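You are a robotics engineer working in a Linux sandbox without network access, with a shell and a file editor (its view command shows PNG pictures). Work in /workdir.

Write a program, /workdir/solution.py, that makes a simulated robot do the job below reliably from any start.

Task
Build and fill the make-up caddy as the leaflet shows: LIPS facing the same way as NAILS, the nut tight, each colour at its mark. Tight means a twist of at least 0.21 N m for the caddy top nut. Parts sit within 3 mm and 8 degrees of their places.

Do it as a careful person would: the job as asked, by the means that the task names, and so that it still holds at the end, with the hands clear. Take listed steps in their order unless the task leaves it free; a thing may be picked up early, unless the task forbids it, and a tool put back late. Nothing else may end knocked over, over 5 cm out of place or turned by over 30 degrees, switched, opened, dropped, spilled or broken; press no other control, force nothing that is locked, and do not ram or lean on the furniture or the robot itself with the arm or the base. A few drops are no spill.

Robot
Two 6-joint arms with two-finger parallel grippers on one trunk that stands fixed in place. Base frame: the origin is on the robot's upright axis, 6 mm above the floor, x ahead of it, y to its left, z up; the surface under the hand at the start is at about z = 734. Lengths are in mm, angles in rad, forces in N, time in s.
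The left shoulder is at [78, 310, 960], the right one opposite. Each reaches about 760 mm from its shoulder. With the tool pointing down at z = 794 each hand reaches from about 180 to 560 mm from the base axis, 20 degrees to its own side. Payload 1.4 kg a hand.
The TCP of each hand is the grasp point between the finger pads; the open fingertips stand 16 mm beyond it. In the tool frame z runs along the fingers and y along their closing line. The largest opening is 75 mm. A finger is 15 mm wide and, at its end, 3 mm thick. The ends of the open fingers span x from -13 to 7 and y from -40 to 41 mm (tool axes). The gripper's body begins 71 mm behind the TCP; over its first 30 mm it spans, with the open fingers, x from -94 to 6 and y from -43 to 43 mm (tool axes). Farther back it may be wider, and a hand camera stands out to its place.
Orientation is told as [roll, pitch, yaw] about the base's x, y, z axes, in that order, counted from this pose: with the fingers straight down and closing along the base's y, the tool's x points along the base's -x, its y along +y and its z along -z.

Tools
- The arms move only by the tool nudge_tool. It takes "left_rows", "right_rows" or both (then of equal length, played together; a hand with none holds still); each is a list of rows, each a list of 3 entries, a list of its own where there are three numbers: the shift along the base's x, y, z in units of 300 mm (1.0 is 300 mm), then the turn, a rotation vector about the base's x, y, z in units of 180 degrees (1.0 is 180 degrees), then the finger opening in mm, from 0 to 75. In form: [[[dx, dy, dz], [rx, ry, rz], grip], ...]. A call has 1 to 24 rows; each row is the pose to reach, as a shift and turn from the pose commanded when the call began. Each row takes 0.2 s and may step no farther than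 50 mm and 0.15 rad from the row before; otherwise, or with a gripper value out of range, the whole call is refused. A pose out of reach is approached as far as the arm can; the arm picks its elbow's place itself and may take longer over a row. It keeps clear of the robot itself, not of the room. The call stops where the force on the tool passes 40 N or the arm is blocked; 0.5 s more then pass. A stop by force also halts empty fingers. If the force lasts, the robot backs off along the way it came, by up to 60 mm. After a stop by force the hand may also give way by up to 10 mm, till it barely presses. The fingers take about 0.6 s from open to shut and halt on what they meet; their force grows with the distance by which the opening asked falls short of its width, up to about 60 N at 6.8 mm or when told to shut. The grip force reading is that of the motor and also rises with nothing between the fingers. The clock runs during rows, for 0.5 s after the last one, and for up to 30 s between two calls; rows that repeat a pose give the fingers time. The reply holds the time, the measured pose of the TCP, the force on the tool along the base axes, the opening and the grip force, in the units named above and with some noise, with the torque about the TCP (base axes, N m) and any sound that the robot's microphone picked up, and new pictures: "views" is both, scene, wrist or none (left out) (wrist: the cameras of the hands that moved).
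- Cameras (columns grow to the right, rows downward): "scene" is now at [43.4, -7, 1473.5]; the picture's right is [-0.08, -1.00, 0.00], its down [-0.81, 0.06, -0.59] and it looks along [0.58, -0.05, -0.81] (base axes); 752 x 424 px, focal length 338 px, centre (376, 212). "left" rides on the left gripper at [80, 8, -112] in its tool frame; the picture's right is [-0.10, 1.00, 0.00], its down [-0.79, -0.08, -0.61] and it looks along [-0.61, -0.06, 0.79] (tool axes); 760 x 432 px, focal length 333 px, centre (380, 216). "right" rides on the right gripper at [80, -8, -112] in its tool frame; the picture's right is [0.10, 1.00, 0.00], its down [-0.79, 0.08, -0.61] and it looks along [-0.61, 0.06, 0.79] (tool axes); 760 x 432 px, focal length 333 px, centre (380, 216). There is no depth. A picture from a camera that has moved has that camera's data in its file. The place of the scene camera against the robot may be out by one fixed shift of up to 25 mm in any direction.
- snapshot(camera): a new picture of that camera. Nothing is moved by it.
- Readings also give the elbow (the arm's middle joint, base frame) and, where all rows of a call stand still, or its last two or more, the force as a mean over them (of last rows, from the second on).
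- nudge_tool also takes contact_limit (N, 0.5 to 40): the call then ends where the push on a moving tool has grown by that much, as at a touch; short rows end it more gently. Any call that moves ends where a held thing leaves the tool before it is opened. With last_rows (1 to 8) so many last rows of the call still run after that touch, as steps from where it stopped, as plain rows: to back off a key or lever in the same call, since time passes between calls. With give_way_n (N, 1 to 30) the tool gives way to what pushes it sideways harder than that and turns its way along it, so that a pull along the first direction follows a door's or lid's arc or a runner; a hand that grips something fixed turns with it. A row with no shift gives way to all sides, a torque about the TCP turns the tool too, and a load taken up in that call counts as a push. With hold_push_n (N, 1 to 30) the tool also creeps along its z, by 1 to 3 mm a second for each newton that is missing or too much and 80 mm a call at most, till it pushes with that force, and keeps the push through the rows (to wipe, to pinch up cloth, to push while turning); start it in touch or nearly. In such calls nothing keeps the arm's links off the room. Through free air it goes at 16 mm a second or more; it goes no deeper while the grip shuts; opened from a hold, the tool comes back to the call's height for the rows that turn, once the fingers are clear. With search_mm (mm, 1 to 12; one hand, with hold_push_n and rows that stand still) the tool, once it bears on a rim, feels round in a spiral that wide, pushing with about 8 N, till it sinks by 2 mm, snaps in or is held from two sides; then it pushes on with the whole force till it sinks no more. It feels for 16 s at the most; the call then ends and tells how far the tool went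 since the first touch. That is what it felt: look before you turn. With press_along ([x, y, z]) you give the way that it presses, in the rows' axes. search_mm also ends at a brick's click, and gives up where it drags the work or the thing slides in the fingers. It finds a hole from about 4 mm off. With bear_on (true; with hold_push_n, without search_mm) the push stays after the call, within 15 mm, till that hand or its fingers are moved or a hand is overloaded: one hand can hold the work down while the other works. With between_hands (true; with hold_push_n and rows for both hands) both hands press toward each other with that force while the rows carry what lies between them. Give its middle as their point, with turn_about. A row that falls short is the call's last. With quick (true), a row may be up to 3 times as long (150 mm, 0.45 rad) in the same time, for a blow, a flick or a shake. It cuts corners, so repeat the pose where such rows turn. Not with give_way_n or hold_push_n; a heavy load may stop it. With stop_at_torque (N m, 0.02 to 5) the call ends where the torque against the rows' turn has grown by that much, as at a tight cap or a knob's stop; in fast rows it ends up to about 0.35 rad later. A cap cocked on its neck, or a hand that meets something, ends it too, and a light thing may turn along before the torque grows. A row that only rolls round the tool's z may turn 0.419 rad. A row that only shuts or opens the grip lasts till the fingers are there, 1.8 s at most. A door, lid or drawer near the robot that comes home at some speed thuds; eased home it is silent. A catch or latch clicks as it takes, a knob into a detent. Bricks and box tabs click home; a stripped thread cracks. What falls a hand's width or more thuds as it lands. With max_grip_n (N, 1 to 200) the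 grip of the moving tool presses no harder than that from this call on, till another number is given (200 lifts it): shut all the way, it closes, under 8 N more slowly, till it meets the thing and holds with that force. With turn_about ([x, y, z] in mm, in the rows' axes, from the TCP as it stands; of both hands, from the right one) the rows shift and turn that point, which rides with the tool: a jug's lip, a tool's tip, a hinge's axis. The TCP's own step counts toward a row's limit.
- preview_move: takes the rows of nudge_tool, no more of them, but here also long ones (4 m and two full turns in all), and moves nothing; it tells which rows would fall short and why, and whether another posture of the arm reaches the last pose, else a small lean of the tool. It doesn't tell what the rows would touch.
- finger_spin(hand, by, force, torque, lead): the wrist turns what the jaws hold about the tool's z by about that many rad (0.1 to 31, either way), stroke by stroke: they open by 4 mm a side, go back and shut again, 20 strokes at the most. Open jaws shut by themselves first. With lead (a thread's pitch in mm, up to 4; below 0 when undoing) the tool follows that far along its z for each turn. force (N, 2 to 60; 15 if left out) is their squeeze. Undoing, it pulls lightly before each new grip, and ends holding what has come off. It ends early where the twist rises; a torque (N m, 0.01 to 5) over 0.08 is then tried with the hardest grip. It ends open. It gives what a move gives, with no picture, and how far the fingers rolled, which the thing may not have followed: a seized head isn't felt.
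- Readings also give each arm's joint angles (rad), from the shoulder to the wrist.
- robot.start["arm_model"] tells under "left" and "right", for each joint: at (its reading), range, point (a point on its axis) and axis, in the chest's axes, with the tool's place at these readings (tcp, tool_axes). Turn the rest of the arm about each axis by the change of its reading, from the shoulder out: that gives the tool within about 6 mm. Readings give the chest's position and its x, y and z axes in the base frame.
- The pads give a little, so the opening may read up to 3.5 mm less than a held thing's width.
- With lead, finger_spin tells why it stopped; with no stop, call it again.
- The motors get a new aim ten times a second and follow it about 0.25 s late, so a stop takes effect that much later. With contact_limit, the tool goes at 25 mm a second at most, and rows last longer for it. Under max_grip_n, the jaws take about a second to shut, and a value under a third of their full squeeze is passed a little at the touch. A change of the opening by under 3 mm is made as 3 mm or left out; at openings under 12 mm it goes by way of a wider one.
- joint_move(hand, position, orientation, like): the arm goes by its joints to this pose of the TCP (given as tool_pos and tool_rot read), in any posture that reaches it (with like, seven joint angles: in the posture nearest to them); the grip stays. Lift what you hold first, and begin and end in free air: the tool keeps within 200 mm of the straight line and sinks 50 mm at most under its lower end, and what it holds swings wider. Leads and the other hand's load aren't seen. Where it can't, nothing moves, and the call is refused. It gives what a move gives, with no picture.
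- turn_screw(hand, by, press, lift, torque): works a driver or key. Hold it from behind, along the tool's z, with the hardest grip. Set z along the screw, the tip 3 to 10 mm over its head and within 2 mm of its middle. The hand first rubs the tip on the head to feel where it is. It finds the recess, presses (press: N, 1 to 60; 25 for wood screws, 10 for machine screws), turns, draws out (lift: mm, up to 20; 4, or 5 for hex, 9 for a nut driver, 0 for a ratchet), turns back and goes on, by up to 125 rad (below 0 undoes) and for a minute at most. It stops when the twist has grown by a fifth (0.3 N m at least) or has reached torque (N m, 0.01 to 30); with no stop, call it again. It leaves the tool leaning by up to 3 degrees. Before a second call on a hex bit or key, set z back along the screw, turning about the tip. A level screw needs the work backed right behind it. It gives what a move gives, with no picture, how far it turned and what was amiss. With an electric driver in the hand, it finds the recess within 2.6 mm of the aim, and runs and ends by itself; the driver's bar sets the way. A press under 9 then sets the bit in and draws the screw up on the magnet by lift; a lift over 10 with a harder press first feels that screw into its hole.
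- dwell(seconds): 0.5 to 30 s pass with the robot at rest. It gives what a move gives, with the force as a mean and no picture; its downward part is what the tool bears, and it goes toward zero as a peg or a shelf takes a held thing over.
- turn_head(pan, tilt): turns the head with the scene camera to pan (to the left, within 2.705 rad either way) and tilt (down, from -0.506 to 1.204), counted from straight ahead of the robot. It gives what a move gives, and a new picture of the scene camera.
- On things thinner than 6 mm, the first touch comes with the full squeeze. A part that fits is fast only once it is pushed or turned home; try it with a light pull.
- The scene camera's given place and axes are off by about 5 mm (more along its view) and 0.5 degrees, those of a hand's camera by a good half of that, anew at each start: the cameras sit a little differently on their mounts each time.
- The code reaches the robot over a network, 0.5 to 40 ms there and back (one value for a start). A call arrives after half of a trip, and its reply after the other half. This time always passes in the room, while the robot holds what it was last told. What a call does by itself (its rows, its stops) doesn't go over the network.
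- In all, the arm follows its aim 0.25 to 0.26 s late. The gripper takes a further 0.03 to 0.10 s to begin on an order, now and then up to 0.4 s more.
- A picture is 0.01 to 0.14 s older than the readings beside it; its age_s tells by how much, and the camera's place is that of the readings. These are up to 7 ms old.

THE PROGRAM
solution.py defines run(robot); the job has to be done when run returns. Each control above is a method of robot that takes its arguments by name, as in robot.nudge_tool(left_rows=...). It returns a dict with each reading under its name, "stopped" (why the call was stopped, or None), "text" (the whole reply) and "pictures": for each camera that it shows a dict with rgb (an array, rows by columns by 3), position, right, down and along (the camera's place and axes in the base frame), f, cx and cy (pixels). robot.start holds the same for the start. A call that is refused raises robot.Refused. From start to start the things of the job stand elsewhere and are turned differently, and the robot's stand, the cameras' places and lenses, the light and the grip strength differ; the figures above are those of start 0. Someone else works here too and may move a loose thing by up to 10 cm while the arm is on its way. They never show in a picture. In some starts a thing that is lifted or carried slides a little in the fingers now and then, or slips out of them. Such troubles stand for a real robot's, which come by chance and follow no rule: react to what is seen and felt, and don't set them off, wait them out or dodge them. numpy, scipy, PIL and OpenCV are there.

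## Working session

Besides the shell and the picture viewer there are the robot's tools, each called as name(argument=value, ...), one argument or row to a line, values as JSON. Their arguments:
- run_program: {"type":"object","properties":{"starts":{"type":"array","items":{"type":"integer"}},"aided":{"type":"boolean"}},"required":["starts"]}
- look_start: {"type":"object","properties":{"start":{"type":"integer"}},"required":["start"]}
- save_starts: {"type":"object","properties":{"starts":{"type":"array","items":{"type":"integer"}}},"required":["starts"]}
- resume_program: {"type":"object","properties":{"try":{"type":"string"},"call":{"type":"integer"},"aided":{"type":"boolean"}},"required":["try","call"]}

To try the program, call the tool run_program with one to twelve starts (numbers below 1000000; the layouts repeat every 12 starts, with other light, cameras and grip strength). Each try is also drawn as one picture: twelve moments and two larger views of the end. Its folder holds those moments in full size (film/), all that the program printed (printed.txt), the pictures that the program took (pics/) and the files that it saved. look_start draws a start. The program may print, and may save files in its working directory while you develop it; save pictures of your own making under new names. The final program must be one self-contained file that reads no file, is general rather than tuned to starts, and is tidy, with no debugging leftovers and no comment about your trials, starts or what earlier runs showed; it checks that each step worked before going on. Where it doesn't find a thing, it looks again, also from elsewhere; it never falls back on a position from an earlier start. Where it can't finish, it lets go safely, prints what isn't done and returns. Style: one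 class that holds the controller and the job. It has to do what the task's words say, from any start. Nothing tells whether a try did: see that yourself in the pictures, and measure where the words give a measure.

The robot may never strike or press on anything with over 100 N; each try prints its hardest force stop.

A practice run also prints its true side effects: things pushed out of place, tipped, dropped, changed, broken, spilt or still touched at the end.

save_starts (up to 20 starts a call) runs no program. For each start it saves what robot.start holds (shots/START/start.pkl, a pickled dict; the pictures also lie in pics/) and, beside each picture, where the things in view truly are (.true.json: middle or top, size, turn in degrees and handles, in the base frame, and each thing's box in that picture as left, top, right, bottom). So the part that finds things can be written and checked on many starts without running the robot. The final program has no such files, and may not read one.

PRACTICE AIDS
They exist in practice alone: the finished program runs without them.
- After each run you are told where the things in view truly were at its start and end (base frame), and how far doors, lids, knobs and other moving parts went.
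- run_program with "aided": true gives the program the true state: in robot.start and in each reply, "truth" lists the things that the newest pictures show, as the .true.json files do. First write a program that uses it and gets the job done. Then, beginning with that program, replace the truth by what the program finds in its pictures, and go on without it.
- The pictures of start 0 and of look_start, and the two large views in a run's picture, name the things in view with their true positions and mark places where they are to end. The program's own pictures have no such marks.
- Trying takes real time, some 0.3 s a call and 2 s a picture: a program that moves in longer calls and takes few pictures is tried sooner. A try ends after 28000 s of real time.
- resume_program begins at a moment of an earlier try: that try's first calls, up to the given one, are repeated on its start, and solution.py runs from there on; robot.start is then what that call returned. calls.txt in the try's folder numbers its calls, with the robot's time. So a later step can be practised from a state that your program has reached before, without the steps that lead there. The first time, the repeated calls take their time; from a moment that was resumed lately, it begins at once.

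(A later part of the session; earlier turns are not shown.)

View /workdir/v/a.png

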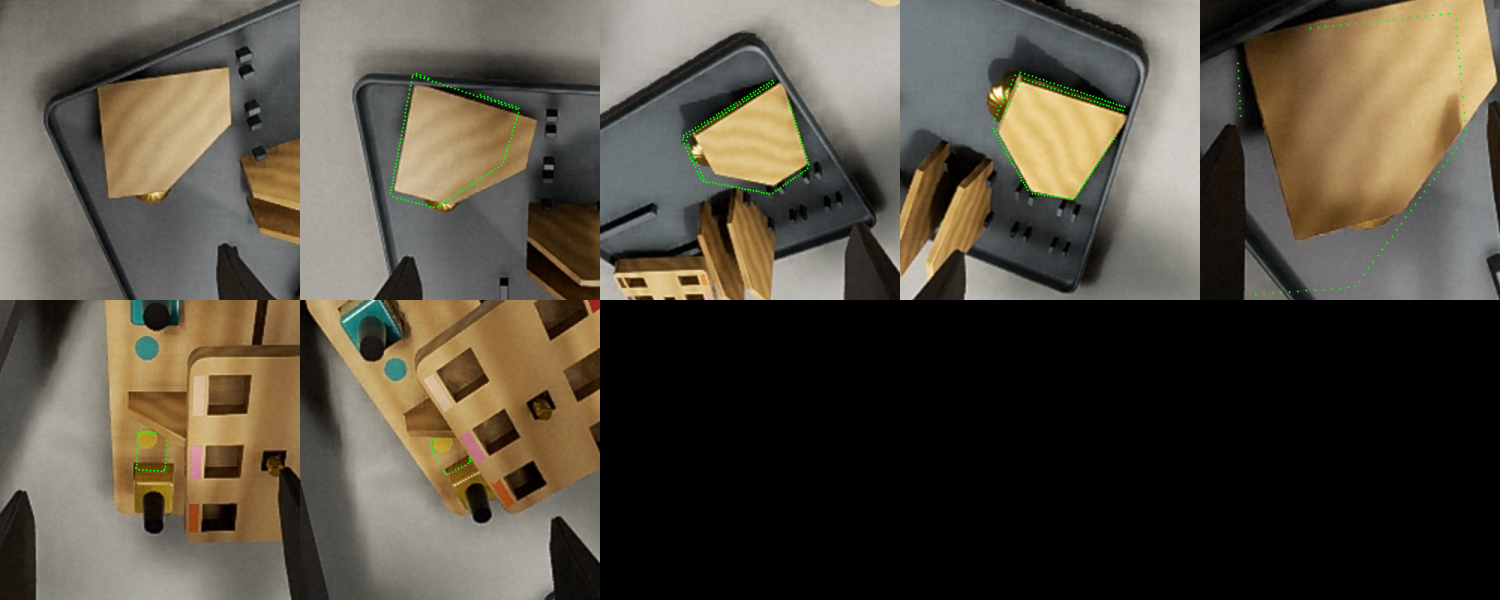

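```bash
cd /workdir; cat dev/b.sh; wc -l dev/src/*.py; cat dev/src/p1.py dev/src/p2.py
```

```text
#!/bin/bash
# b.sh [final]
cd /workdir; cat dev/src/p[0-9].py > dev/core.py; if [ "$1" = final ]; then cp dev/core.py solution.py; else cat dev/core.py dev/src/wrap.py $@ > solution.py; fi; python3 -m py_compile solution.py
   218 dev/src/p1.py
   278 dev/src/p2.py
   301 dev/src/p3.py
   568 dev/src/p4.py
   196 dev/src/p5.py
   203 dev/src/p6.py
    95 dev/src/p7.py
    73 dev/src/p8.py
   228 dev/src/p9.py
    94 dev/src/wrap.py
  2254 total
"""Builds and fills the make-up caddy.

Known outlines are fitted to the pictures. One Kalman filter holds the poses of the things
together with the errors of the arms and cameras, so every look also calibrates the robot.
The base is drawn within reach of both hands; then the parts go in, in the leaflet's order.
Poses are 4 x 4 matrices, twists are [shift, rotation vector]; mm, rad, N.
"""
import math
from functools import lru_cache
from itertools import groupby, islice, product
from types import SimpleNamespace as Record

import cv2
import numpy as np
from scipy.linalg import block_diag
from scipy.optimize import linear_sum_assignment
from scipy.spatial.transform import Rotation

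# ---------------------------------------------------------------- poses

X, Y, Z = 0, 1, 2
UP = np.array([0.0, 0.0, 1.0])
IDENTITY = np.eye(4)
DOWN = np.diag([-1.0, 1.0, -1.0, 1.0])
DEG = math.pi / 180
QUARTER = math.pi / 2
norm = np.linalg.norm


def unit(v):
    return v / np.maximum(norm(v, axis=-1, keepdims=True), 1e-12)


def wrap(angle, period=2 * math.pi):
    return (angle + period / 2) % period - period / 2


def shift(x=0.0, y=0.0, z=0.0):
    pose = np.eye(4)
    pose[:3, 3] = x, y, z
    return pose


def turn(axis, angle):
    pose = np.eye(4)
    i, j = (axis + 1) % 3, (axis + 2) % 3
    pose[i, i] = pose[j, j] = math.cos(angle)
    pose[j, i], pose[i, j] = math.sin(angle), -math.sin(angle)
    return pose


def from_twist(twist):
    """The pose of a twist, or the poses of an array of them."""
    twist = np.array(twist, float)
    pose = np.tile(IDENTITY, twist.shape[:-1] + (1, 1))
    pose[..., :3, :3] = Rotation.from_rotvec(twist[..., 3:]).as_matrix()
    pose[..., :3, 3] = twist[..., :3]
    return pose


def to_twist(pose):
    return np.r_[pose[:3, 3], Rotation.from_matrix(pose[:3, :3]).as_rotvec()]


def turn_about(point, rotation):
    return from_twist(np.r_[point, rotation]) @ shift(*-np.asarray(point))


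def inverse(pose):
    result = np.eye(4)
    result[:3, :3] = pose[:3, :3].T
    result[:3, 3] = -pose[:3, 3] @ pose[:3, :3]
    return result


def apply(pose, points):
    return points @ pose[:3, :3].T + pose[:3, 3]


def adjoint(pose):
    """Carries a small twist from a pose's own axes into its parent's."""
    result = np.zeros((6, 6))
    result[:3, :3] = result[3:, 3:] = pose[:3, :3]
    result[:3, 3:] = np.cross(pose[:3, 3], pose[:3, :3].T).T
    return result


def yaw_of(pose):
    return math.atan2(pose[1, 0], pose[0, 0])


def tilt_of(pose):
    return math.acos(min(1.0, max(-1.0, pose[2, 2])))


def spread(sigma, axes=IDENTITY):
    """The covariance of a twist with these deviations in the frame axes."""
    root = adjoint(axes) * sigma
    return root @ root.T


# ---------------------------------------------------------------- the arms
# side is 1 for the left arm and -1 for the right one; poses count from the arm's first joint.

SIDES = {"left": 1, "right": -1}
JOINT_RANGE = np.array([[-2.58, -1.53, 0.42, -1.535, 0.2, -2.059], [3.01, 2.05, 3.0, 1.535, 2.94, 2.059]])
JOINT_STIFFNESS = np.array([80.0, 80.0, 80.0, 12.0, 10.0, 10.0])  # N m / rad
JOINT_FRICTION = np.array([5.0, 11.0, 8.0, 10.0, 10.0, 9.0]) / 1000  # lag behind the command
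TREMBLE = JOINT_FRICTION * [1, 1, -1, 1, 1, 1]
JOINT_PLAY = np.array([3.0, 0.5, 0.2, 0.5, 1.2, 0.8]) / 1000
JOINT_WOBBLE = np.array([3.0, 2.0, 3.0, 3.0, 4.0, 4.0]) / 1000
JOINT_FLEX = np.array([0.0, 0.7, 0.0, 7.0, 15.0, 5.0]) / 1000  # rad / N m, not in the readings
JOINT_ERROR = np.array([20.0, 10.0, 14.0, 55.0, 30.0, 35.0]) / 1000
LINK_MASS = np.array([0.0, 1.5, 1.0, 0.47, 0.4, 0.7])
RAISED = np.array([-0.35, 1.45, 1.0, QUARTER, 0.0])  # the joints after the first, with the hand held high
FOLDED = np.array([-0.3, 1.75])  # the shoulder and the elbow of an arm that waits
PAST_FINGERS = np.array([0.0, -0.28, 0.96])  # the middle of a hand camera's free view
UPPER_ARM, FOREARM, FOREARM_BEND = 264.0, math.hypot(60, 245), math.atan2(60, 245)


def shoulder_pose(side):
    return shift(60, 300 * side, 960)


def arm_chain(side, q):
    """The tool's pose, and a point on and the direction of each joint's axis."""
    links = (((0, 0, 0), Z, -side), ((20, 0, 0), Y, 1), ((0, 0, UPPER_ARM), Y, 1),
             ((-60, 0, 245), Y, 1), ((0, 0, 74), X, -side), ((0, 0, 0), Y, 1))
    pose, points, axes = IDENTITY, [], []
    for (offset, axis, sense), angle in zip(links, q):
        pose = pose @ shift(*offset) @ turn(axis, sense * angle)
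        points.append(pose[:3, 3])
        axes.append(sense * pose[:3, axis])
    return pose @ shift(44, -166.3 * side) @ turn(X, side * QUARTER), np.array(points), np.array(axes)


def arm_jacobian(side, q):
    _, points, axes = arm_chain(side, q)
    return np.c_[np.cross(points, axes), axes].T


def arm_joints(side, pose):
    """The joint angles for a tool pose, or None if it is too far."""
    wrist = pose[:3, 3] - 44 * pose[:3, X] - 166.3 * pose[:3, Z]
    heading = math.atan2(wrist[Y], wrist[X])
    local = turn(Z, -heading) @ pose
    swing = math.acos(min(1.0, max(-1.0, -side * local[Y, Z])))
    pitch = math.atan2(local[X, Z], local[Z, Z]) % (2 * math.pi)
    out = math.hypot(wrist[X], wrist[Y]) - 20 - 74 * math.sin(pitch)
    up = wrist[Z] - 74 * math.cos(pitch)
    cosine = (out ** 2 + up ** 2 - UPPER_ARM ** 2 - FOREARM ** 2) / (2 * UPPER_ARM * FOREARM)
    if abs(cosine) > 1:
        return None
    bend = math.acos(cosine)
    shoulder = math.atan2(out, up) - math.atan2(FOREARM * math.sin(bend), UPPER_ARM + FOREARM * cosine)
    elbow = bend + FOREARM_BEND
    x = (turn(X, side * swing) @ turn(Y, -pitch) @ local)[:3, X]
    return np.array([-side * heading, shoulder, elbow, pitch - shoulder - elbow, swing,
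                     math.atan2(-x[Z], x[X])])


def arm_sag(side, q):
    """How far the arm's weight bends each joint beyond its reading."""
    tool, points, axes = arm_chain(side, q)
    centres = np.vstack([(points[:-1] + points[1:]) / 2, apply(tool, np.array([-34, 0, -96]))])
    outer = np.triu(np.ones((6, 6))) * LINK_MASS
    lever = outer @ centres - outer.sum(1)[:, None] * points
    return JOINT_FLEX * 9.81e-3 * (lever[:, X] * axes[:, Y] - lever[:, Y] * axes[:, X])


def read_joints(reply, name):
    """The joint readings, sharpened by the finer readings of the tool's and the elbow's place."""
    side = SIDES[name]
    q = np.array(reply[name + "_joint angles"], float)[[0, 1, 3, 4, 5, 6]]
    tool, points, axes = arm_chain(side, q)
    origin = shoulder_pose(side)[:3, 3]
    rotation = Rotation.from_euler("xyz", reply[name + "_tool_rot"]).as_matrix() @ DOWN[:3, :3]
    slope = np.vstack([np.eye(6) / 0.001, np.cross(axes, tool[:3, 3] - points).T / 0.1, axes.T / 0.001,
                       np.cross(axes, points[2] - points).T * (np.arange(6) < 2) / 0.1])
    miss = np.r_[np.zeros(6), (reply[name + "_tool_pos"] - origin - tool[:3, 3]) / 0.1,
                 Rotation.from_matrix(rotation @ tool[:3, :3].T).as_rotvec() / 0.001,
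                 (reply[name + "_elbow"] - origin - points[2]) / 0.1]
    return q + np.linalg.lstsq(slope, miss, rcond=None)[0]


def pointing(point, yaw, tilt=0.0):
    """A tool pose at point, its fingers tilted from straight down toward the heading yaw."""
    return shift(*point) @ turn(Z, yaw) @ turn(Y, -tilt) @ DOWN


def camera_pose(picture):
    pose = shift(*picture["position"])
    u, _, v = np.linalg.svd(np.array([picture["right"], picture["down"], picture["along"]]).T)
    pose[:3, :3] = u @ v
    return pose


def finger_section(z):
    """A finger's back edge (its front edge is at x = 7) and its thickness at this z of the tool."""
    return (np.interp(z, [-60, -36, 0, 16], [-94, -51, -18.5, -4]),
            np.interp(z, [-56, -12, 16], [27, 7.6, 3]))


@lru_cache(maxsize=None)
def hand_balls(side, gap):
    """The hand as balls [x, y, z, radius] in the tool's frame."""
    balls = []
    for z in (16, 11, 6, 0, -7, -15, -24, -34, -45):
        back, thickness = finger_section(z)
        for x, y, sign in product(np.linspace(back, 7, 2 + int((7 - back) / 10)), (0, thickness), (1, -1)):
            balls.append((x, sign * (gap / 2 + y), z, 0))
    half = max(48, gap / 2 + 27) - 10
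    balls += [(x, y, z, 10) for x, y, z in product(np.linspace(-84, -3, 5), np.linspace(-half, half, 6),
                                                   (-62, -80, -98))]
    balls += [(-44, 0, z, 45) for z in (-125, -165)]
    balls += [(89, 8 * side, -123, 22), (60, 8 * side, -135, 16), (30, 8 * side, -130, 16)]
    return np.array(balls)


# ---------------------------------------------------------------- the things
# Each has its origin in the middle of its foot. NAILS and LIPS face -y; a divider's low end is +x.

BASE_TOP, POST_TOP, STUD_TOP = 22.2, 106.5, 123.4
TIER_TOP, TRAY_FLOOR, RAIL_TOP, NUT_GRIP = 17.7, 5.5, 18.0, 22.0
SLOT_FLOOR, VARNISH_FLOOR, TIER_SEAT, NUT_SEAT, LIPSTICK_FLOOR = 9.0, 9.2, 93.8, 111.3, 4.8
# How a part enters its seat, corner first: the seat's depth, and along its x and y the corner's
# place, how far short of the walls it comes down, its dip in degrees and the push toward the walls.
ENTRIES = {"divider": (BASE_TOP - SLOT_FLOOR, (36, 3), (4.5, 1), (5, 0), (2, 1.5)),
           "varnish": (BASE_TOP - VARNISH_FLOOR, (15, 15), (3.5, 3.5), (7, 7), (1.8, 1.8)),
           "lipstick": (TIER_TOP - LIPSTICK_FLOOR, (10, 10), (2.5, 2.5), (8, 8), (1.8, 1.8)),
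           "tier": (STUD_TOP - TIER_SEAT, (0, 0), (0, 0), (0, 0), (0, 0)),
           "nut": (STUD_TOP - NUT_SEAT, (0, 0), (0, 0), (0, 0), (0, 0))}
# How a fallen part is gripped: its width, the openings to come with, the places of the fingertips
# along its z, how far they reach past its middle, and a cost that is high if it must be set down again.
LOW_GRIPS = {"divider": [(72, (75,), (28,), (1.0, -0.5, -2), 20)],
             "varnish": [(15.5, (42,), (55,), (9.5, 7.5, 4), 0), (30, (46, 39), (29, 16), (3, -3, -8), 20)],
             "lipstick": [(20, (36, 28), (55, 37, 19), (6, 3, -3), 0)],
             "nut": [(27.5, (44, 36), (15, 10), (9, 6.5), 20)]}
VARNISH_POCKETS = {"green": (70, 68), "blue": (-70, 68), "yellow": (70, -68), "teal": (-70, -68)}
LIPSTICK_POCKETS = {"brown": (40, 29), "purple": (0, 29), "red": (-40, 29),
                    "orange": (40, -29), "pink": (0, -29), "beige": (-40, -29)}
# Hue and its tolerance in degrees, then the ranges of saturation and of brightness (table = 1).
COLOURS = {"wood": (36, 14, 0.14, 0.85, 0.12, 9), "brass": (42, 14, 0.3, 1.1, 0.1, 9),
           "tray": (205, 180, -1, 0.5, 0.05, 0.72), "green": (120, 35, 0.2, 1.1, 0.08, 9),
           "blue": (222, 18, 0.3, 1.1, 0.08, 9), "yellow": (51, 12, 0.35, 1.1, 0.2, 9),
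           "teal": (178, 20, 0.25, 1.1, 0.1, 9), "brown": (15, 14, 0.3, 1.1, 0.06, 0.9),
           "purple": (280, 25, 0.25, 1.1, 0.1, 9), "red": (0, 11, 0.5, 1.1, 0.15, 9),
           "orange": (26, 16, 0.5, 1.1, 0.25, 9), "pink": (335, 17, 0.18, 0.75, 0.25, 9),
           "beige": (29, 16, 0.1, 0.55, 0.3, 9)}
# Hue, saturation and brightness of the lipsticks' sides, which tell the similar ones apart.
LIPSTICK_TINTS = {"brown": (12, 0.62, 0.2), "purple": (276, 0.58, 0.41), "red": (0, 0.74, 0.55),
                  "orange": (18, 0.79, 0.62), "pink": (343, 0.46, 0.75), "beige": (25, 0.4, 0.7)}
MARK_TINTS = dict(LIPSTICK_TINTS, green=(112, 0.5, 0.6), blue=(223, 0.6, 0.7), yellow=(50, 0.7, 0.9),
                  teal=(181, 0.6, 0.7))


def rectangle(width, depth, x=0.0, y=0.0):
    return np.array([[1, 1], [-1, 1], [-1, -1], [1, -1]]) * [width / 2, depth / 2] + [x, y]


def ring(radius, x=0.0, y=0.0, corners=16):
    angles = np.arange(corners) * 2 * math.pi / corners
    return np.c_[x + radius * np.cos(angles), y + radius * np.sin(angles)]


def rounded(width, depth, radius):
    centres = rectangle(width - 2 * radius, depth - 2 * radius)
    return np.vstack([np.roll(ring(radius, *c), -4 * k, 0)[:5] for k, c in enumerate(centres)])


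def level(polygon, z):
    return np.c_[polygon, np.full(len(polygon), z)]


def solid(low, high, bevel=0.0, foot=1.0, painted=3):
    """A convex body between two polygons, grown by bevel.

    foot weighs the lower polygon's edges; painted counts which of sides, top and foot have the thing's colour.
    """
    low_next, high_next = np.roll(low, -1, 0), np.roll(high, -1, 0)
    sides, up = unit(np.cross(low_next - low, high - low)), unit(high.mean(0) - low.mean(0))
    edges, skin = [], []
    for i, side in enumerate(sides):
        edges += [(low[i], high[i], sides[i - 1], side, bevel, 1.0),
                  (high[i], high_next[i], up, side, bevel, 1.0),
                  (low[i], low_next[i], -up, side, bevel, foot)]
        for a, b in product((0.25, 0.75), (0.2, 0.5, 0.8)) if len(low) < 6 else [(0.5, 0.3 + i % 2 * 0.4)]:
            below, above = low[i] + a * (low_next[i] - low[i]), high[i] + a * (high_next[i] - high[i])
            skin += [np.r_[below + b * (above - below) + bevel * side, side],
                     np.r_[above + b * (high.mean(0) - above) + bevel * up, up],
                     np.r_[below + b * (low.mean(0) - below) - bevel * up, -up]][:painted]
    normals, corners = np.vstack([sides, up, -up]), np.vstack([low, high])
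    offsets = (normals * np.vstack([low, high[0], low[0]])).sum(1) + bevel
    body = Record(normals=normals, offsets=offsets, centre=corners.mean(0),
                  radius=norm(corners - corners.mean(0), axis=1).max() + 2 * bevel)
    return edges, skin, [body]


def prism(polygon, bottom, top, **options):
    return solid(level(polygon, bottom), level(polygon, top), **options)


def drawing(polygon, z, weight=1.0, normal=UP):
    """A closed line on a level face."""
    points = level(polygon, z)
    return [(a, b, normal, normal, 0.0, weight) for a, b in zip(points, np.roll(points, -1, 0))], [], []


def edge_samples(edges, step):
    rows = []
    for a, b, first, second, bevel, weight in edges:
        count = max(1, int(norm(b - a) / step)) if weight else 0
        rows += [np.r_[a + (b - a) * (i + 0.5) / count, (b - a) / count, first, second, bevel, weight]
                 for i in range(count)]
    rows = np.array(rows, np.float32)
    cosine = (rows[:, 6:9] * rows[:, 9:12]).sum(1)
    return Record(points=rows[:, :3], along=rows[:, 3:6], first=rows[:, 6:9], second=rows[:, 9:12],
                  bevel=rows[:, 12:13], weight=rows[:, 13], sharp=(cosine < 0.85) | (cosine > 0.9999))


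def make_shape(pieces, step, boxes=(), turns=1, spots=()):
    """boxes (x, y, width, depth, bottom, top) bound it; its outline repeats turns times round z."""
    edges, skin, bodies = (sum((piece[k] for piece in pieces), []) for k in range(3))
    fine, skin = edge_samples(edges, step), np.reshape(skin, (-1, 6))
    for body in bodies:
        skin = skin[((skin[:, :3] + 3 * skin[:, 3:]) @ body.normals.T - body.offsets).max(1) > 1]
    low, high = (fine.points - fine.bevel).min(0), (fine.points + fine.bevel).max(0)
    boxes = np.array([(x, y, (a + b) / 2, w / 2, d / 2, (b - a) / 2) for x, y, w, d, a, b in boxes])
    return Record(fine=fine, coarse=edge_samples(edges, 3.5 * step), skin=skin,
                  bodies=bodies, boxes=boxes, turns=turns, spots=spots, size=float(norm(high - low)),
                  centre=bodies[0].centre if bodies else (low + high) / 2)


def base_shape():
    spots = [(colour, (np.sign(x) * 33.63, np.sign(y) * 73.5, BASE_TOP))
             for colour, (x, y) in VARNISH_POCKETS.items()]
    pieces = [prism(rounded(210, 200, 11.8), 2.6, BASE_TOP, foot=0.3),
              prism(rectangle(8.2, 8.2), BASE_TOP, POST_TOP - 1.9, bevel=1.9, foot=0, painted=0),
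              prism(ring(3.85, corners=12), POST_TOP, STUD_TOP, foot=0, painted=0)]
    pieces += [drawing(rectangle(31.29, 31.29, *at), BASE_TOP) for at in VARNISH_POCKETS.values()]
    pieces += [drawing(ring(8, *at[:2], corners=12), BASE_TOP, 0.5) for _, at in spots]
    for at in (50, -50):
        pieces += [drawing(rectangle(72.8, 6.55, x=at), BASE_TOP), drawing(rectangle(6.55, 72.8, y=at), BASE_TOP)]
    return make_shape(pieces, 5, [(0, 0, 210, 200, 0, BASE_TOP), (0, 0, 12, 12, 0, STUD_TOP)], 2, spots)


def tier_shape():
    spots = [(colour, (x, np.sign(y) * 44.7, TIER_TOP)) for colour, (x, y) in LIPSTICK_POCKETS.items()]
    pieces = [prism(rounded(120.7, 100.5, 8.5), 0.33, TIER_TOP, foot=0.5),
              drawing(rectangle(12.23, 12.23), TIER_TOP)]
    pieces += [drawing(rectangle(20.67, 20.67, *at), TIER_TOP) for at in LIPSTICK_POCKETS.values()]
    pieces += [drawing(rectangle(21.5, 5.7, *at[:2]), TIER_TOP, 0.2) for _, at in spots]
    return make_shape(pieces, 3.3, [(0, 0, 120, 100, 0, 18)], 2, spots)


def divider_shape():
    face = np.array([[-35, 0, 1], [35, 0, 1], [35, 0, 39.27], [-3.1, 0, 83.7], [-35, 0, 83.7]])
    steps = [(-17, 0, 38, 6, 0, 85), (7, 0, 10, 6, 0, 76), (18, 0, 12, 6, 0, 64), (30, 0, 12, 6, 0, 50)]
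    return make_shape([solid(face + [0, 2.22, 0], face - [0, 2.22, 0], bevel=0.97)], 2.5, steps)


def varnish_shape():
    return make_shape([prism(rectangle(23.6, 23.6), 3.2, 37.2, bevel=3.2),
                       solid(level(ring(8.25), 42), level(ring(7), 74.07), foot=0.5, painted=0)],
                      2.2, [(0, 0, 30, 30, 0, 41), (0, 0, 15, 15, 0, 74)], 4)


def lipstick_shape():
    band = [(apply(side, np.array([10.1, -8, z])), apply(side, np.array([10.1, 8, z])), side[:3, X], side[:3, X], 0.0, 0.6)
            for side in (turn(Z, k * QUARTER) for k in range(4)) for z in (26.5, 30.5)]
    return make_shape([prism(rectangle(16.6, 16.6), 1.7, 72.5, bevel=1.7, foot=0.7, painted=1), (band, [], [])],
                      2.2, [(0, 0, 20, 20, 0, 74.2)], 4)


def nut_shape():
    return make_shape([prism(ring(13.2, corners=24), 6, 25.4, bevel=0.56, foot=0.5),
                       drawing(ring(4.3, corners=12), 1.3, 2.5, -UP)], 2.5, [(0, 0, 27, 27, 0, 26)], 24)


def tray_shape(width=229, depth=270):
    boxes = [(0, 0, width, depth, 0, TRAY_FLOOR)]
    for sign in (1, -1):
        boxes += [(sign * (width / 2 - 4), 0, 8, depth, 0, 16), (0, sign * (depth / 2 - 4), width, 8, 0, 16)]
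    edges, skin, _ = prism(rounded(width, depth, 14), 5, 16)
    shape = make_shape([(edges, [point for point in skin if point[5] > 0.9], [])], 6, boxes, 2)
    shape.bodies = [prism(rectangle(w, d, x, y), bottom, top)[2][0] for x, y, w, d, bottom, top in boxes[1:]]
    return shape


def finger_shape(gap, camera_y):
    """The edges of the fingers that the hand's camera sees."""
    front = np.array([[6.54, 3.45, 12], [6.62, 5, 3], [6.48, 6.5, -5], [6.86, 7.61, -12], [6.86, 10.59, -19],
                      [6.9, 14.32, -28], [6.95, 17.63, -36], [6.88, 21.06, -44]])
    back = np.array([[-9.5, 0, 10], [-18.31, 0.08, 0], [-29.51, 0.94, -12], [-40.42, 1.68, -24],
                     [-50.21, 2.18, -36]])
    tip = np.array([[7, 0.2, 15.05], [7, 2.2, 15.05]])
    edges = []
    for sign in (1, -1):
        for line, weight in ((front, 1), (tip, 3), (back, gap / 2 - sign * camera_y > 8)):
            line = (line + [0, gap / 2, 0]) * [1, sign, 1]
            edges += [(a, b, -UP, -UP, 0.0, weight) for a, b in zip(line, line[1:])]
    shape = make_shape([(edges, [], [])], 2.5)
    shape.coarse = shape.fine
    return shape


def entry_pose(kind, signs, height, back=0.0, dip=0.0):
    """A part's pose over its seat, by shares set back from the corner with these signs and dipped to it."""
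    corner, margin, angles = np.array(ENTRIES[kind][1:4]) * signs
    dipped = turn_about(np.r_[corner, 0], dip * DEG * np.array([-angles[Y], angles[X], 0]))
    return shift(*-back * margin, height) @ dipped


def resting(shape, attitude):
    """An attitude of a shape, raised so that it rests on z = 0."""
    lowest = shape.boxes[:, :3] @ attitude[Z, :3] - shape.boxes[:, 3:] @ np.abs(attitude[Z, :3])
    return shift(z=-lowest.min()) @ attitude


def lying(kind):
    """The attitudes of a part that lies on a side, its top toward +x."""
    sides = {"divider": (1, 3)}.get(kind, range(4)) if kind in LOW_GRIPS else ()
    return [turn(Y, QUARTER) @ turn(Z, k * QUARTER) for k in sides]


def attitudes(kind):
    """The attitudes in which a thing can come to rest and which look different."""
    return [IDENTITY] + lying(kind)[:2 if kind == "divider" else 1] + [DOWN] * (kind in ("lipstick", "nut"))


def has_fallen(pose):
    return tilt_of(pose) > 35 * DEG


def is_snug(grasp):
    return grasp.width > 70


@lru_cache(maxsize=None)
def low_grasps(kind):
    """The ways to hold a part with the very fingertips, so that it can be taken while it lies or is upside down."""
    tip, ways = np.array([[7, 0, 15.5], [-4, 0, 16]]), []
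    bottle = gather_boxes([(IDENTITY, varnish_shape().boxes[:1])])
    for width, openings, places, depths, cost in LOW_GRIPS[kind]:
        tilts = np.arange(-48, 53, 4) * DEG
        for side, place, depth, yaw, tilt in product(lying(kind), places, depths, (0, math.pi), tilts):
            corners = apply(pointing((0, 0, 0), yaw, tilt), tip)
            pose = inverse(side) @ pointing((place - corners[:, X].mean(), 0, -depth - corners[:, Z].min()), yaw, tilt)
            if width > 16 or box_distance(bottle, pose, hand_balls(1, 15)) > 4:
                extra = (depths[0] - depth) / 1.5 + (places[0] - place) / 10 + abs(tilt_of(pose @ DOWN) / DEG - 56) / 15
                ways += [Record(pose=pose, width=width, opening=opening, cost=cost + extra + 3 * rank)
                         for rank, opening in enumerate(openings)]
    if kind == "nut":
        ways += [Record(pose=shift(z=30) @ DOWN @ way.pose, width=way.width, opening=40, cost=22 + way.cost)
                 for way in grasps(kind)]
    return ways


def tier_grasps():
    """The tier is wider than the hand opens, so the fingertips go into its pockets and grip what is between."""
    walls = [(0, 0, 0, 37.4, 0)]
    for a in (1, -1):
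        walls += [(0, 29 * a, 90, 59.4, 0.7), (40 * a, 0, 0, 37.4, 3)]
        for b in (1, -1):
            walls += [(40 * a, 44.8 * b, 0, 10.9, 5), (55.3 * a, 29 * b, 90, 10.0, 5)]
    ways = []
    for (x, y, along, width, cost), yaw, tilt in product(walls, (0, 180), range(0, 61, 5)):
        depth = np.interp(tilt, [0, 30, 45, 60], [7.5, 9.5, 9.5, 7])
        tip = pointing((depth * math.tan(tilt * DEG) - 8.3, 0, TIER_TOP - depth), 0, tilt * DEG)
        ways.append(Record(pose=shift(x, y) @ turn(Z, (along + yaw) * DEG) @ tip @ shift(-7, 0, -15.5),
                           width=width, opening=width + 14, cost=cost + abs(tilt - 15) / 20))
    return ways


@lru_cache(maxsize=None)
def grasps(kind):
    """The ways to hold a thing: the tool's pose in its frame, the width, the opening to come with, a cost."""
    quarters = range(0, 360, 90)
    if kind == "base":
        table = [((0, 0, z), yaw, tilt, 12, 40, (z - 55) / 25 + abs(tilt - 15) / 40)
                 for z, yaw, tilt in product((55, 75, 104, 113), quarters, range(0, 61, 10))]
    elif kind == "divider":
        table = [((x, 0, z), yaw, tilt, 6.2, 24, abs(x + 12) / 20 + abs(tilt - 15) / 25)
                 for (x, z), yaw, tilt in product(((-20, 71), (-12, 70), (-4, 68), (5, 60)), (0, 180), range(0, 46, 5))]
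    elif kind == "varnish":
        table = [((0, 0, 64.5), yaw, tilt, 15, 42, abs(tilt - 20) / 20)
                 for yaw, tilt in product(range(0, 360, 10), range(10, 61, 5))]
    elif kind == "lipstick":
        table = [((0, 0, 59), yaw, tilt, 20, 40, abs(tilt - 25) / 20) for yaw, tilt in product(quarters, range(10, 61, 5))]
    elif kind == "nut":
        table = [((0, 0, NUT_GRIP), yaw, tilt, 27.5, 52, tilt / 8) for yaw, tilt in product(range(0, 360, 15), range(0, 41, 5))]
    else:
        return tier_grasps()
    return [Record(pose=pointing(point, yaw * DEG, tilt * DEG) @ shift(2 if kind == "nut" else 4), width=width,
                   opening=opening, cost=cost) for point, yaw, tilt, width, opening, cost in table]
```

```bash
cd /workdir; cat dev/src/p9.py
```

```text
    # ------------------------------------------------------------ setbacks

    def free_spots(self, thing, stances):
        """Poses for a thing on bare table, the handiest first."""
        radius, boxes, table = thing.shape.size / 2, self.obstacles(without=[thing]), self.pose(self.table)
        disc = np.c_[level(np.vstack([ring(radius - 5), ring(radius / 2)]), 12), np.zeros(32)]
        left, right = (self.place_of(tray)[Y] for tray in self.trays)

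        def cost(spot):
            crowded = norm(spot[:3, 3] - self.place_of(self.base)) < 155 + radius
            return (min(abs(norm(spot[:2, 3] - arm.shoulder.pose[:2, 3]) - 380) for arm in self.arms)
                    + 0.3 * norm(spot[:3, 3] - self.place_of(thing)) + 100 * crowded
                    - 8 * box_distance(boxes, shift(z=18) @ spot, disc))

        spots = [table @ shift(x, y) for x, y in product(range(270, 601, 30), np.arange(right, left, 30))]
        spots = sorted((spot for spot in spots if box_distance(boxes, spot, disc) > 11), key=cost)
        rests = [shift(*-apply(stance, thing.shape.centre)[:2]) @ resting(thing.shape, stance) for stance in stances]
        return [spot @ turn(Z, yaw * DEG) @ rest
                for spot, yaw, rest in product(spots[:6] + spots[6::1 + len(spots) // 16], range(0, 360, 20), rests)]

    def landing(self, thing, spot, hold):
        """The tool's pose for letting go at a spot. The nut may tip the last bit, which keeps the hand off the table."""
        pose = spot @ hold
        if thing is self.nut and tilt_of(pose @ DOWN) > 30 * DEG:
            righting = 13 * DEG * unit(np.cross(UP, pose[:3, Z]))
            pose = shift(z=2) @ turn_about(apply(spot, thing.shape.centre), righting) @ pose
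        tips = apply(pose, level(rectangle(11, min(thing.shape.size, 80), 1.5), 16))
        return shift(z=max(0.0, self.place_of(self.table)[Z] + 2 - tips[:, Z].min())) @ pose

    def landings(self, arm, thing, hold, width, spots):
        """The spots where a thing can be let go from a hold, as (cost, number), the best first."""
        boxes, poses = self.obstacles(without=[thing]), [self.landing(thing, spot, hold) for spot in spots]
        costs = [(self.effort(arm, pose, boxes, min(width + 12, 75)) + 2 * k / len(spots), k) for k, pose in enumerate(poses)
                 if pose[Z, Z] < -0.35 and self.solve(arm, shift(z=30) @ pose, 0.1) is not None]
        return sorted(entry for entry in costs if entry[0] < math.inf)

    def set_down(self, arm, spots):
        """Puts the held thing down on the handiest of the spots. Tells whether one was in reach."""
        thing = arm.held
        options = self.landings(arm, thing, inverse(thing.pose), arm.gap, spots)
        if not options:
            return False
        spot = spots[options[0][1]]

        def over(height):
            return self.column(arm, self.landing(thing, spot, inverse(thing.pose)), [height])[0]

        self.engage(arm)
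        self.travel(arm, over(25))
        self.watch(arm)
        self.glide(arm, [over(6)])
        self.settle(arm, over(6), 1.5)
        self.watch(arm)
        self.work(arm, spot[:3, 3], [(over(0), -1.8 * UP, 14)])
        self.release(arm, self.table, spot, arm.grasp.width + 12, 2)
        thing.found = False
        return True

    def lose(self, thing):
        """Notes that a thing has fallen somewhere near its last place."""
        thing.area = self.place_of(thing), 220
        thing.found = thing.known = False
        self.put(thing, self.table, self.pose(thing), spread(np.zeros(6)))

    def free_hands(self):
        for arm in self.arms:
            thing = arm.held
            if thing and not self.holds(arm):
                arm.held = None
                self.lose(thing)
            elif thing:
                as_held = DOWN @ shift(*-thing.pose[:3, 3]) @ thing.pose
                if not any(self.set_down(arm, self.free_spots(thing, stances))
                           for stances in ([IDENTITY], lying(thing.kind), [as_held])):
                    raise RuntimeError("there is no place to set it down")

    def helps(self, step, spot, at_once):
        """Whether a part could be righted further from a spot or, if it stands there, be taken (to its seat at once)."""
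        picks = self.picks(step.thing, spot)
        if has_fallen(spot):
            return sum(tilt_of(grasp.pose @ DOWN) < tilt_of(spot) - 35 * DEG for _, _, grasp in picks) > 3
        if at_once:
            return self.way_in(step, picks).cost < 2 * AWKWARD
        return any(cost < 1.5 * AWKWARD for cost, _, _ in picks)

    def way_in(self, step, picks):
        goals = [self.pose(step.holder) @ seat for seat in step.seats]
        return self.plan(picks, goals, self.obstacles(without=[step.thing]), step.thing.kind)

    def restage(self, step, picks):
        """Moves a part to where it can be taken in a better way. Tells whether there is such a place."""
        thing, distinct = step.thing, {}
        for cost, arm, grasp in picks:
            distinct.setdefault((arm.name, grasp.width, *grasp.pose[:3, :3].round(2).flat), (cost, arm, grasp))
        fallen = has_fallen(self.pose(thing))
        for stances in ([IDENTITY], lying(thing.kind), [DOWN] * (thing is self.nut))[:3 if fallen else 1]:
            spots, ways = self.free_spots(thing, stances), {}
            options = ([(cost + more, number, arm, grasp)
                        for more, number in self.landings(arm, thing, grasp.pose, grasp.width, spots)]
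                       for cost, arm, grasp in distinct.values())
            for _, number, arm, grasp in sorted(sum(islice(filter(None, options), 25), []), key=lambda way: way[0]):
                ways.setdefault(number, (arm, grasp))
            for at_once, (number, (arm, grasp)) in product((True, False)[:1 + fallen], islice(ways.items(), 80)):
                if self.helps(step, spots[number], at_once):
                    if self.take(arm, thing, grasp):
                        self.lift(arm)
                        self.set_down(arm, spots[number:number + 1])
                    return True
        return False

    def shove(self, thing):
        """Draws a part that cannot be gripped to where it can. Tells whether there is a way to."""
        pose, boxes, balls = self.pose(thing), self.obstacles(without=[thing]), shape_balls(thing.shape)
        top = np.r_[apply(pose, thing.shape.centre)[:2], self.top_of(thing)]
        tools = [(arm, pointing(top, yaw * DEG, tilt * DEG) @ shift(-2, 0, -16), tilt / 30)
                 for arm, yaw, tilt in product(self.arms, range(0, 360, 20), range(-30, 61, 15))]
        room, best = min(5.0, box_distance(boxes, shift(z=8) @ pose, balls) - 1), Record(gain=len(self.picks(thing)))
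        for way in np.vstack([ring(distance, corners=12) for distance in (35, 80)]):
            moves = [shift(*share * way) for share in np.linspace(0, 1, 5)]
            if min(box_distance(boxes, shift(z=8) @ move @ pose, balls) for move in moves) > room:
                costs = [cost + sum(self.effort(arm, move @ tool, boxes, 0) for move in moves[::2])
                         for arm, tool, cost in tools]
                gain = len(self.picks(thing, moves[-1] @ pose)) if min(costs) < math.inf else 0
                if gain > best.gain:
                    best = Record(gain=gain, start=tools[np.argmin(costs)][:2], move=moves[-1])
        if hasattr(best, "move"):
            self.drag(*best.start, thing, best.move)
        return hasattr(best, "move")

    def drag(self, arm, tool, thing, move):
        """Presses the shut fingertips on a thing and slides it along."""
        tip = apply(tool, 16 * UP)
        self.engage(arm)
        self.grip(arm, 0)
        if self.travel(arm, *self.column(arm, tool, [15])):
            self.glide(arm, [shift(z=4) @ tool])
            self.work(arm, tip, [(tool, -3 * UP, 8), (move @ tool, -3 * UP + 2 * unit(move[:3, 3]), 16)])
            self.relax(arm)
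            self.rise(arm, 30)

    def dislodge(self, thing):
        """Shoves a part that no grip suits, or turns the base under it. It is then looked for afresh."""
        centre = apply(self.pose(thing), thing.shape.centre)
        thing.duds.append(centre)
        moved = self.shove(thing) or self.support(thing, centre[None])[0] == BASE_TOP and self.turn_base(QUARTER)
        self.lose(thing)
        if not moved:
            raise RuntimeError("it cannot be taken where it seems to be")

    # ------------------------------------------------------------ the job

    def sits(self, step):
        """Checks by eye that a part is in its seat; if it is not seen there at all, it counts as fallen."""
        thing, arm, seen = step.thing, next(arm for arm in self.arms if arm.busy), False
        for eye, yaw in ((arm, None), (self.other(arm), None), (arm, 0), (arm, 60), (arm, -60)):
            if yaw is None or self.point_at(arm, self.place_of(thing), 170, yaw * DEG):
                self.loosen(thing, spread([1, 1, 2, 0.04, 0.04, 0.02]) * (yaw is not None))
                self.look(eye)
                self.locate(self.base)
                seen |= self.in_sight(thing)
                if (self.in_sight(thing) and self.is_near(step, 2.5, 2.8)
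                        and not (thing in self.dividers and edge_on(thing.fit.pose))):
                    return True
        if not seen:
            self.lose(thing)
        return False

    def attempt(self, step, last):
        """Tries a step once, or prepares it. Tells whether the step is done."""
        thing = step.thing
        self.free_hands()
        self.locate(self.base)
        self.locate(thing)
        picks = self.picks(thing)
        way = self.way_in(step, picks)
        awkward = picks and way.cost > picks[0][0] + AWKWARD
        if awkward and not (last or has_fallen(self.pose(thing))) and self.bring_base():
            return False
        if way.cost > 3 * AWKWARD and self.restage(step, picks):
            return False
        if way.cost == math.inf:
            self.dislodge(thing)
            return False
        on_post = thing is self.nut and thing.parent is self.base
        if not self.take(way.arm, thing, way.grasp):
            return False
        if not on_post:
            self.lift(way.arm)
        if thing is self.nut:
            return (on_post or self.start_nut(way.arm, step)) and self.tighten(way.arm, step) and self.sits(step)
        return self.insert(way.arm, step, step.seats[way.goal]) and self.sits(step)

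    def complete(self, step):
        troubles = []
        for count in range(20):
            try:
                step.done = self.attempt(step, count % 4 == 3)
            except RuntimeError as trouble:
                troubles.append(str(trouble))
                if troubles.count(str(trouble)) > 3:
                    raise RuntimeError(f"{step.thing.name}: {trouble}") from None
            if step.done:
                return
        raise RuntimeError(f"the {step.thing.name} could not be put in")

    def run(self):
        try:
            self.survey()
            self.steps = self.list_steps()
            self.bring_base()
            for step in self.steps:
                self.complete(step)
            print("The caddy is built and filled.")
        except (RuntimeError, self.robot.Refused) as trouble:
            missing = ", ".join(step.thing.name for step in self.steps if not step.done)
            print(f"Stopped: {trouble}. Not done: {missing or 'all steps'}.")
        try:
            self.free_hands()
            for arm in self.arms:
                if arm.busy:
                    self.park(arm)
        except (RuntimeError, self.robot.Refused) as trouble:
            print(f"The hands could not be cleared: {trouble}.")


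def run(robot):
    CaddyBuilder(robot).run()
```

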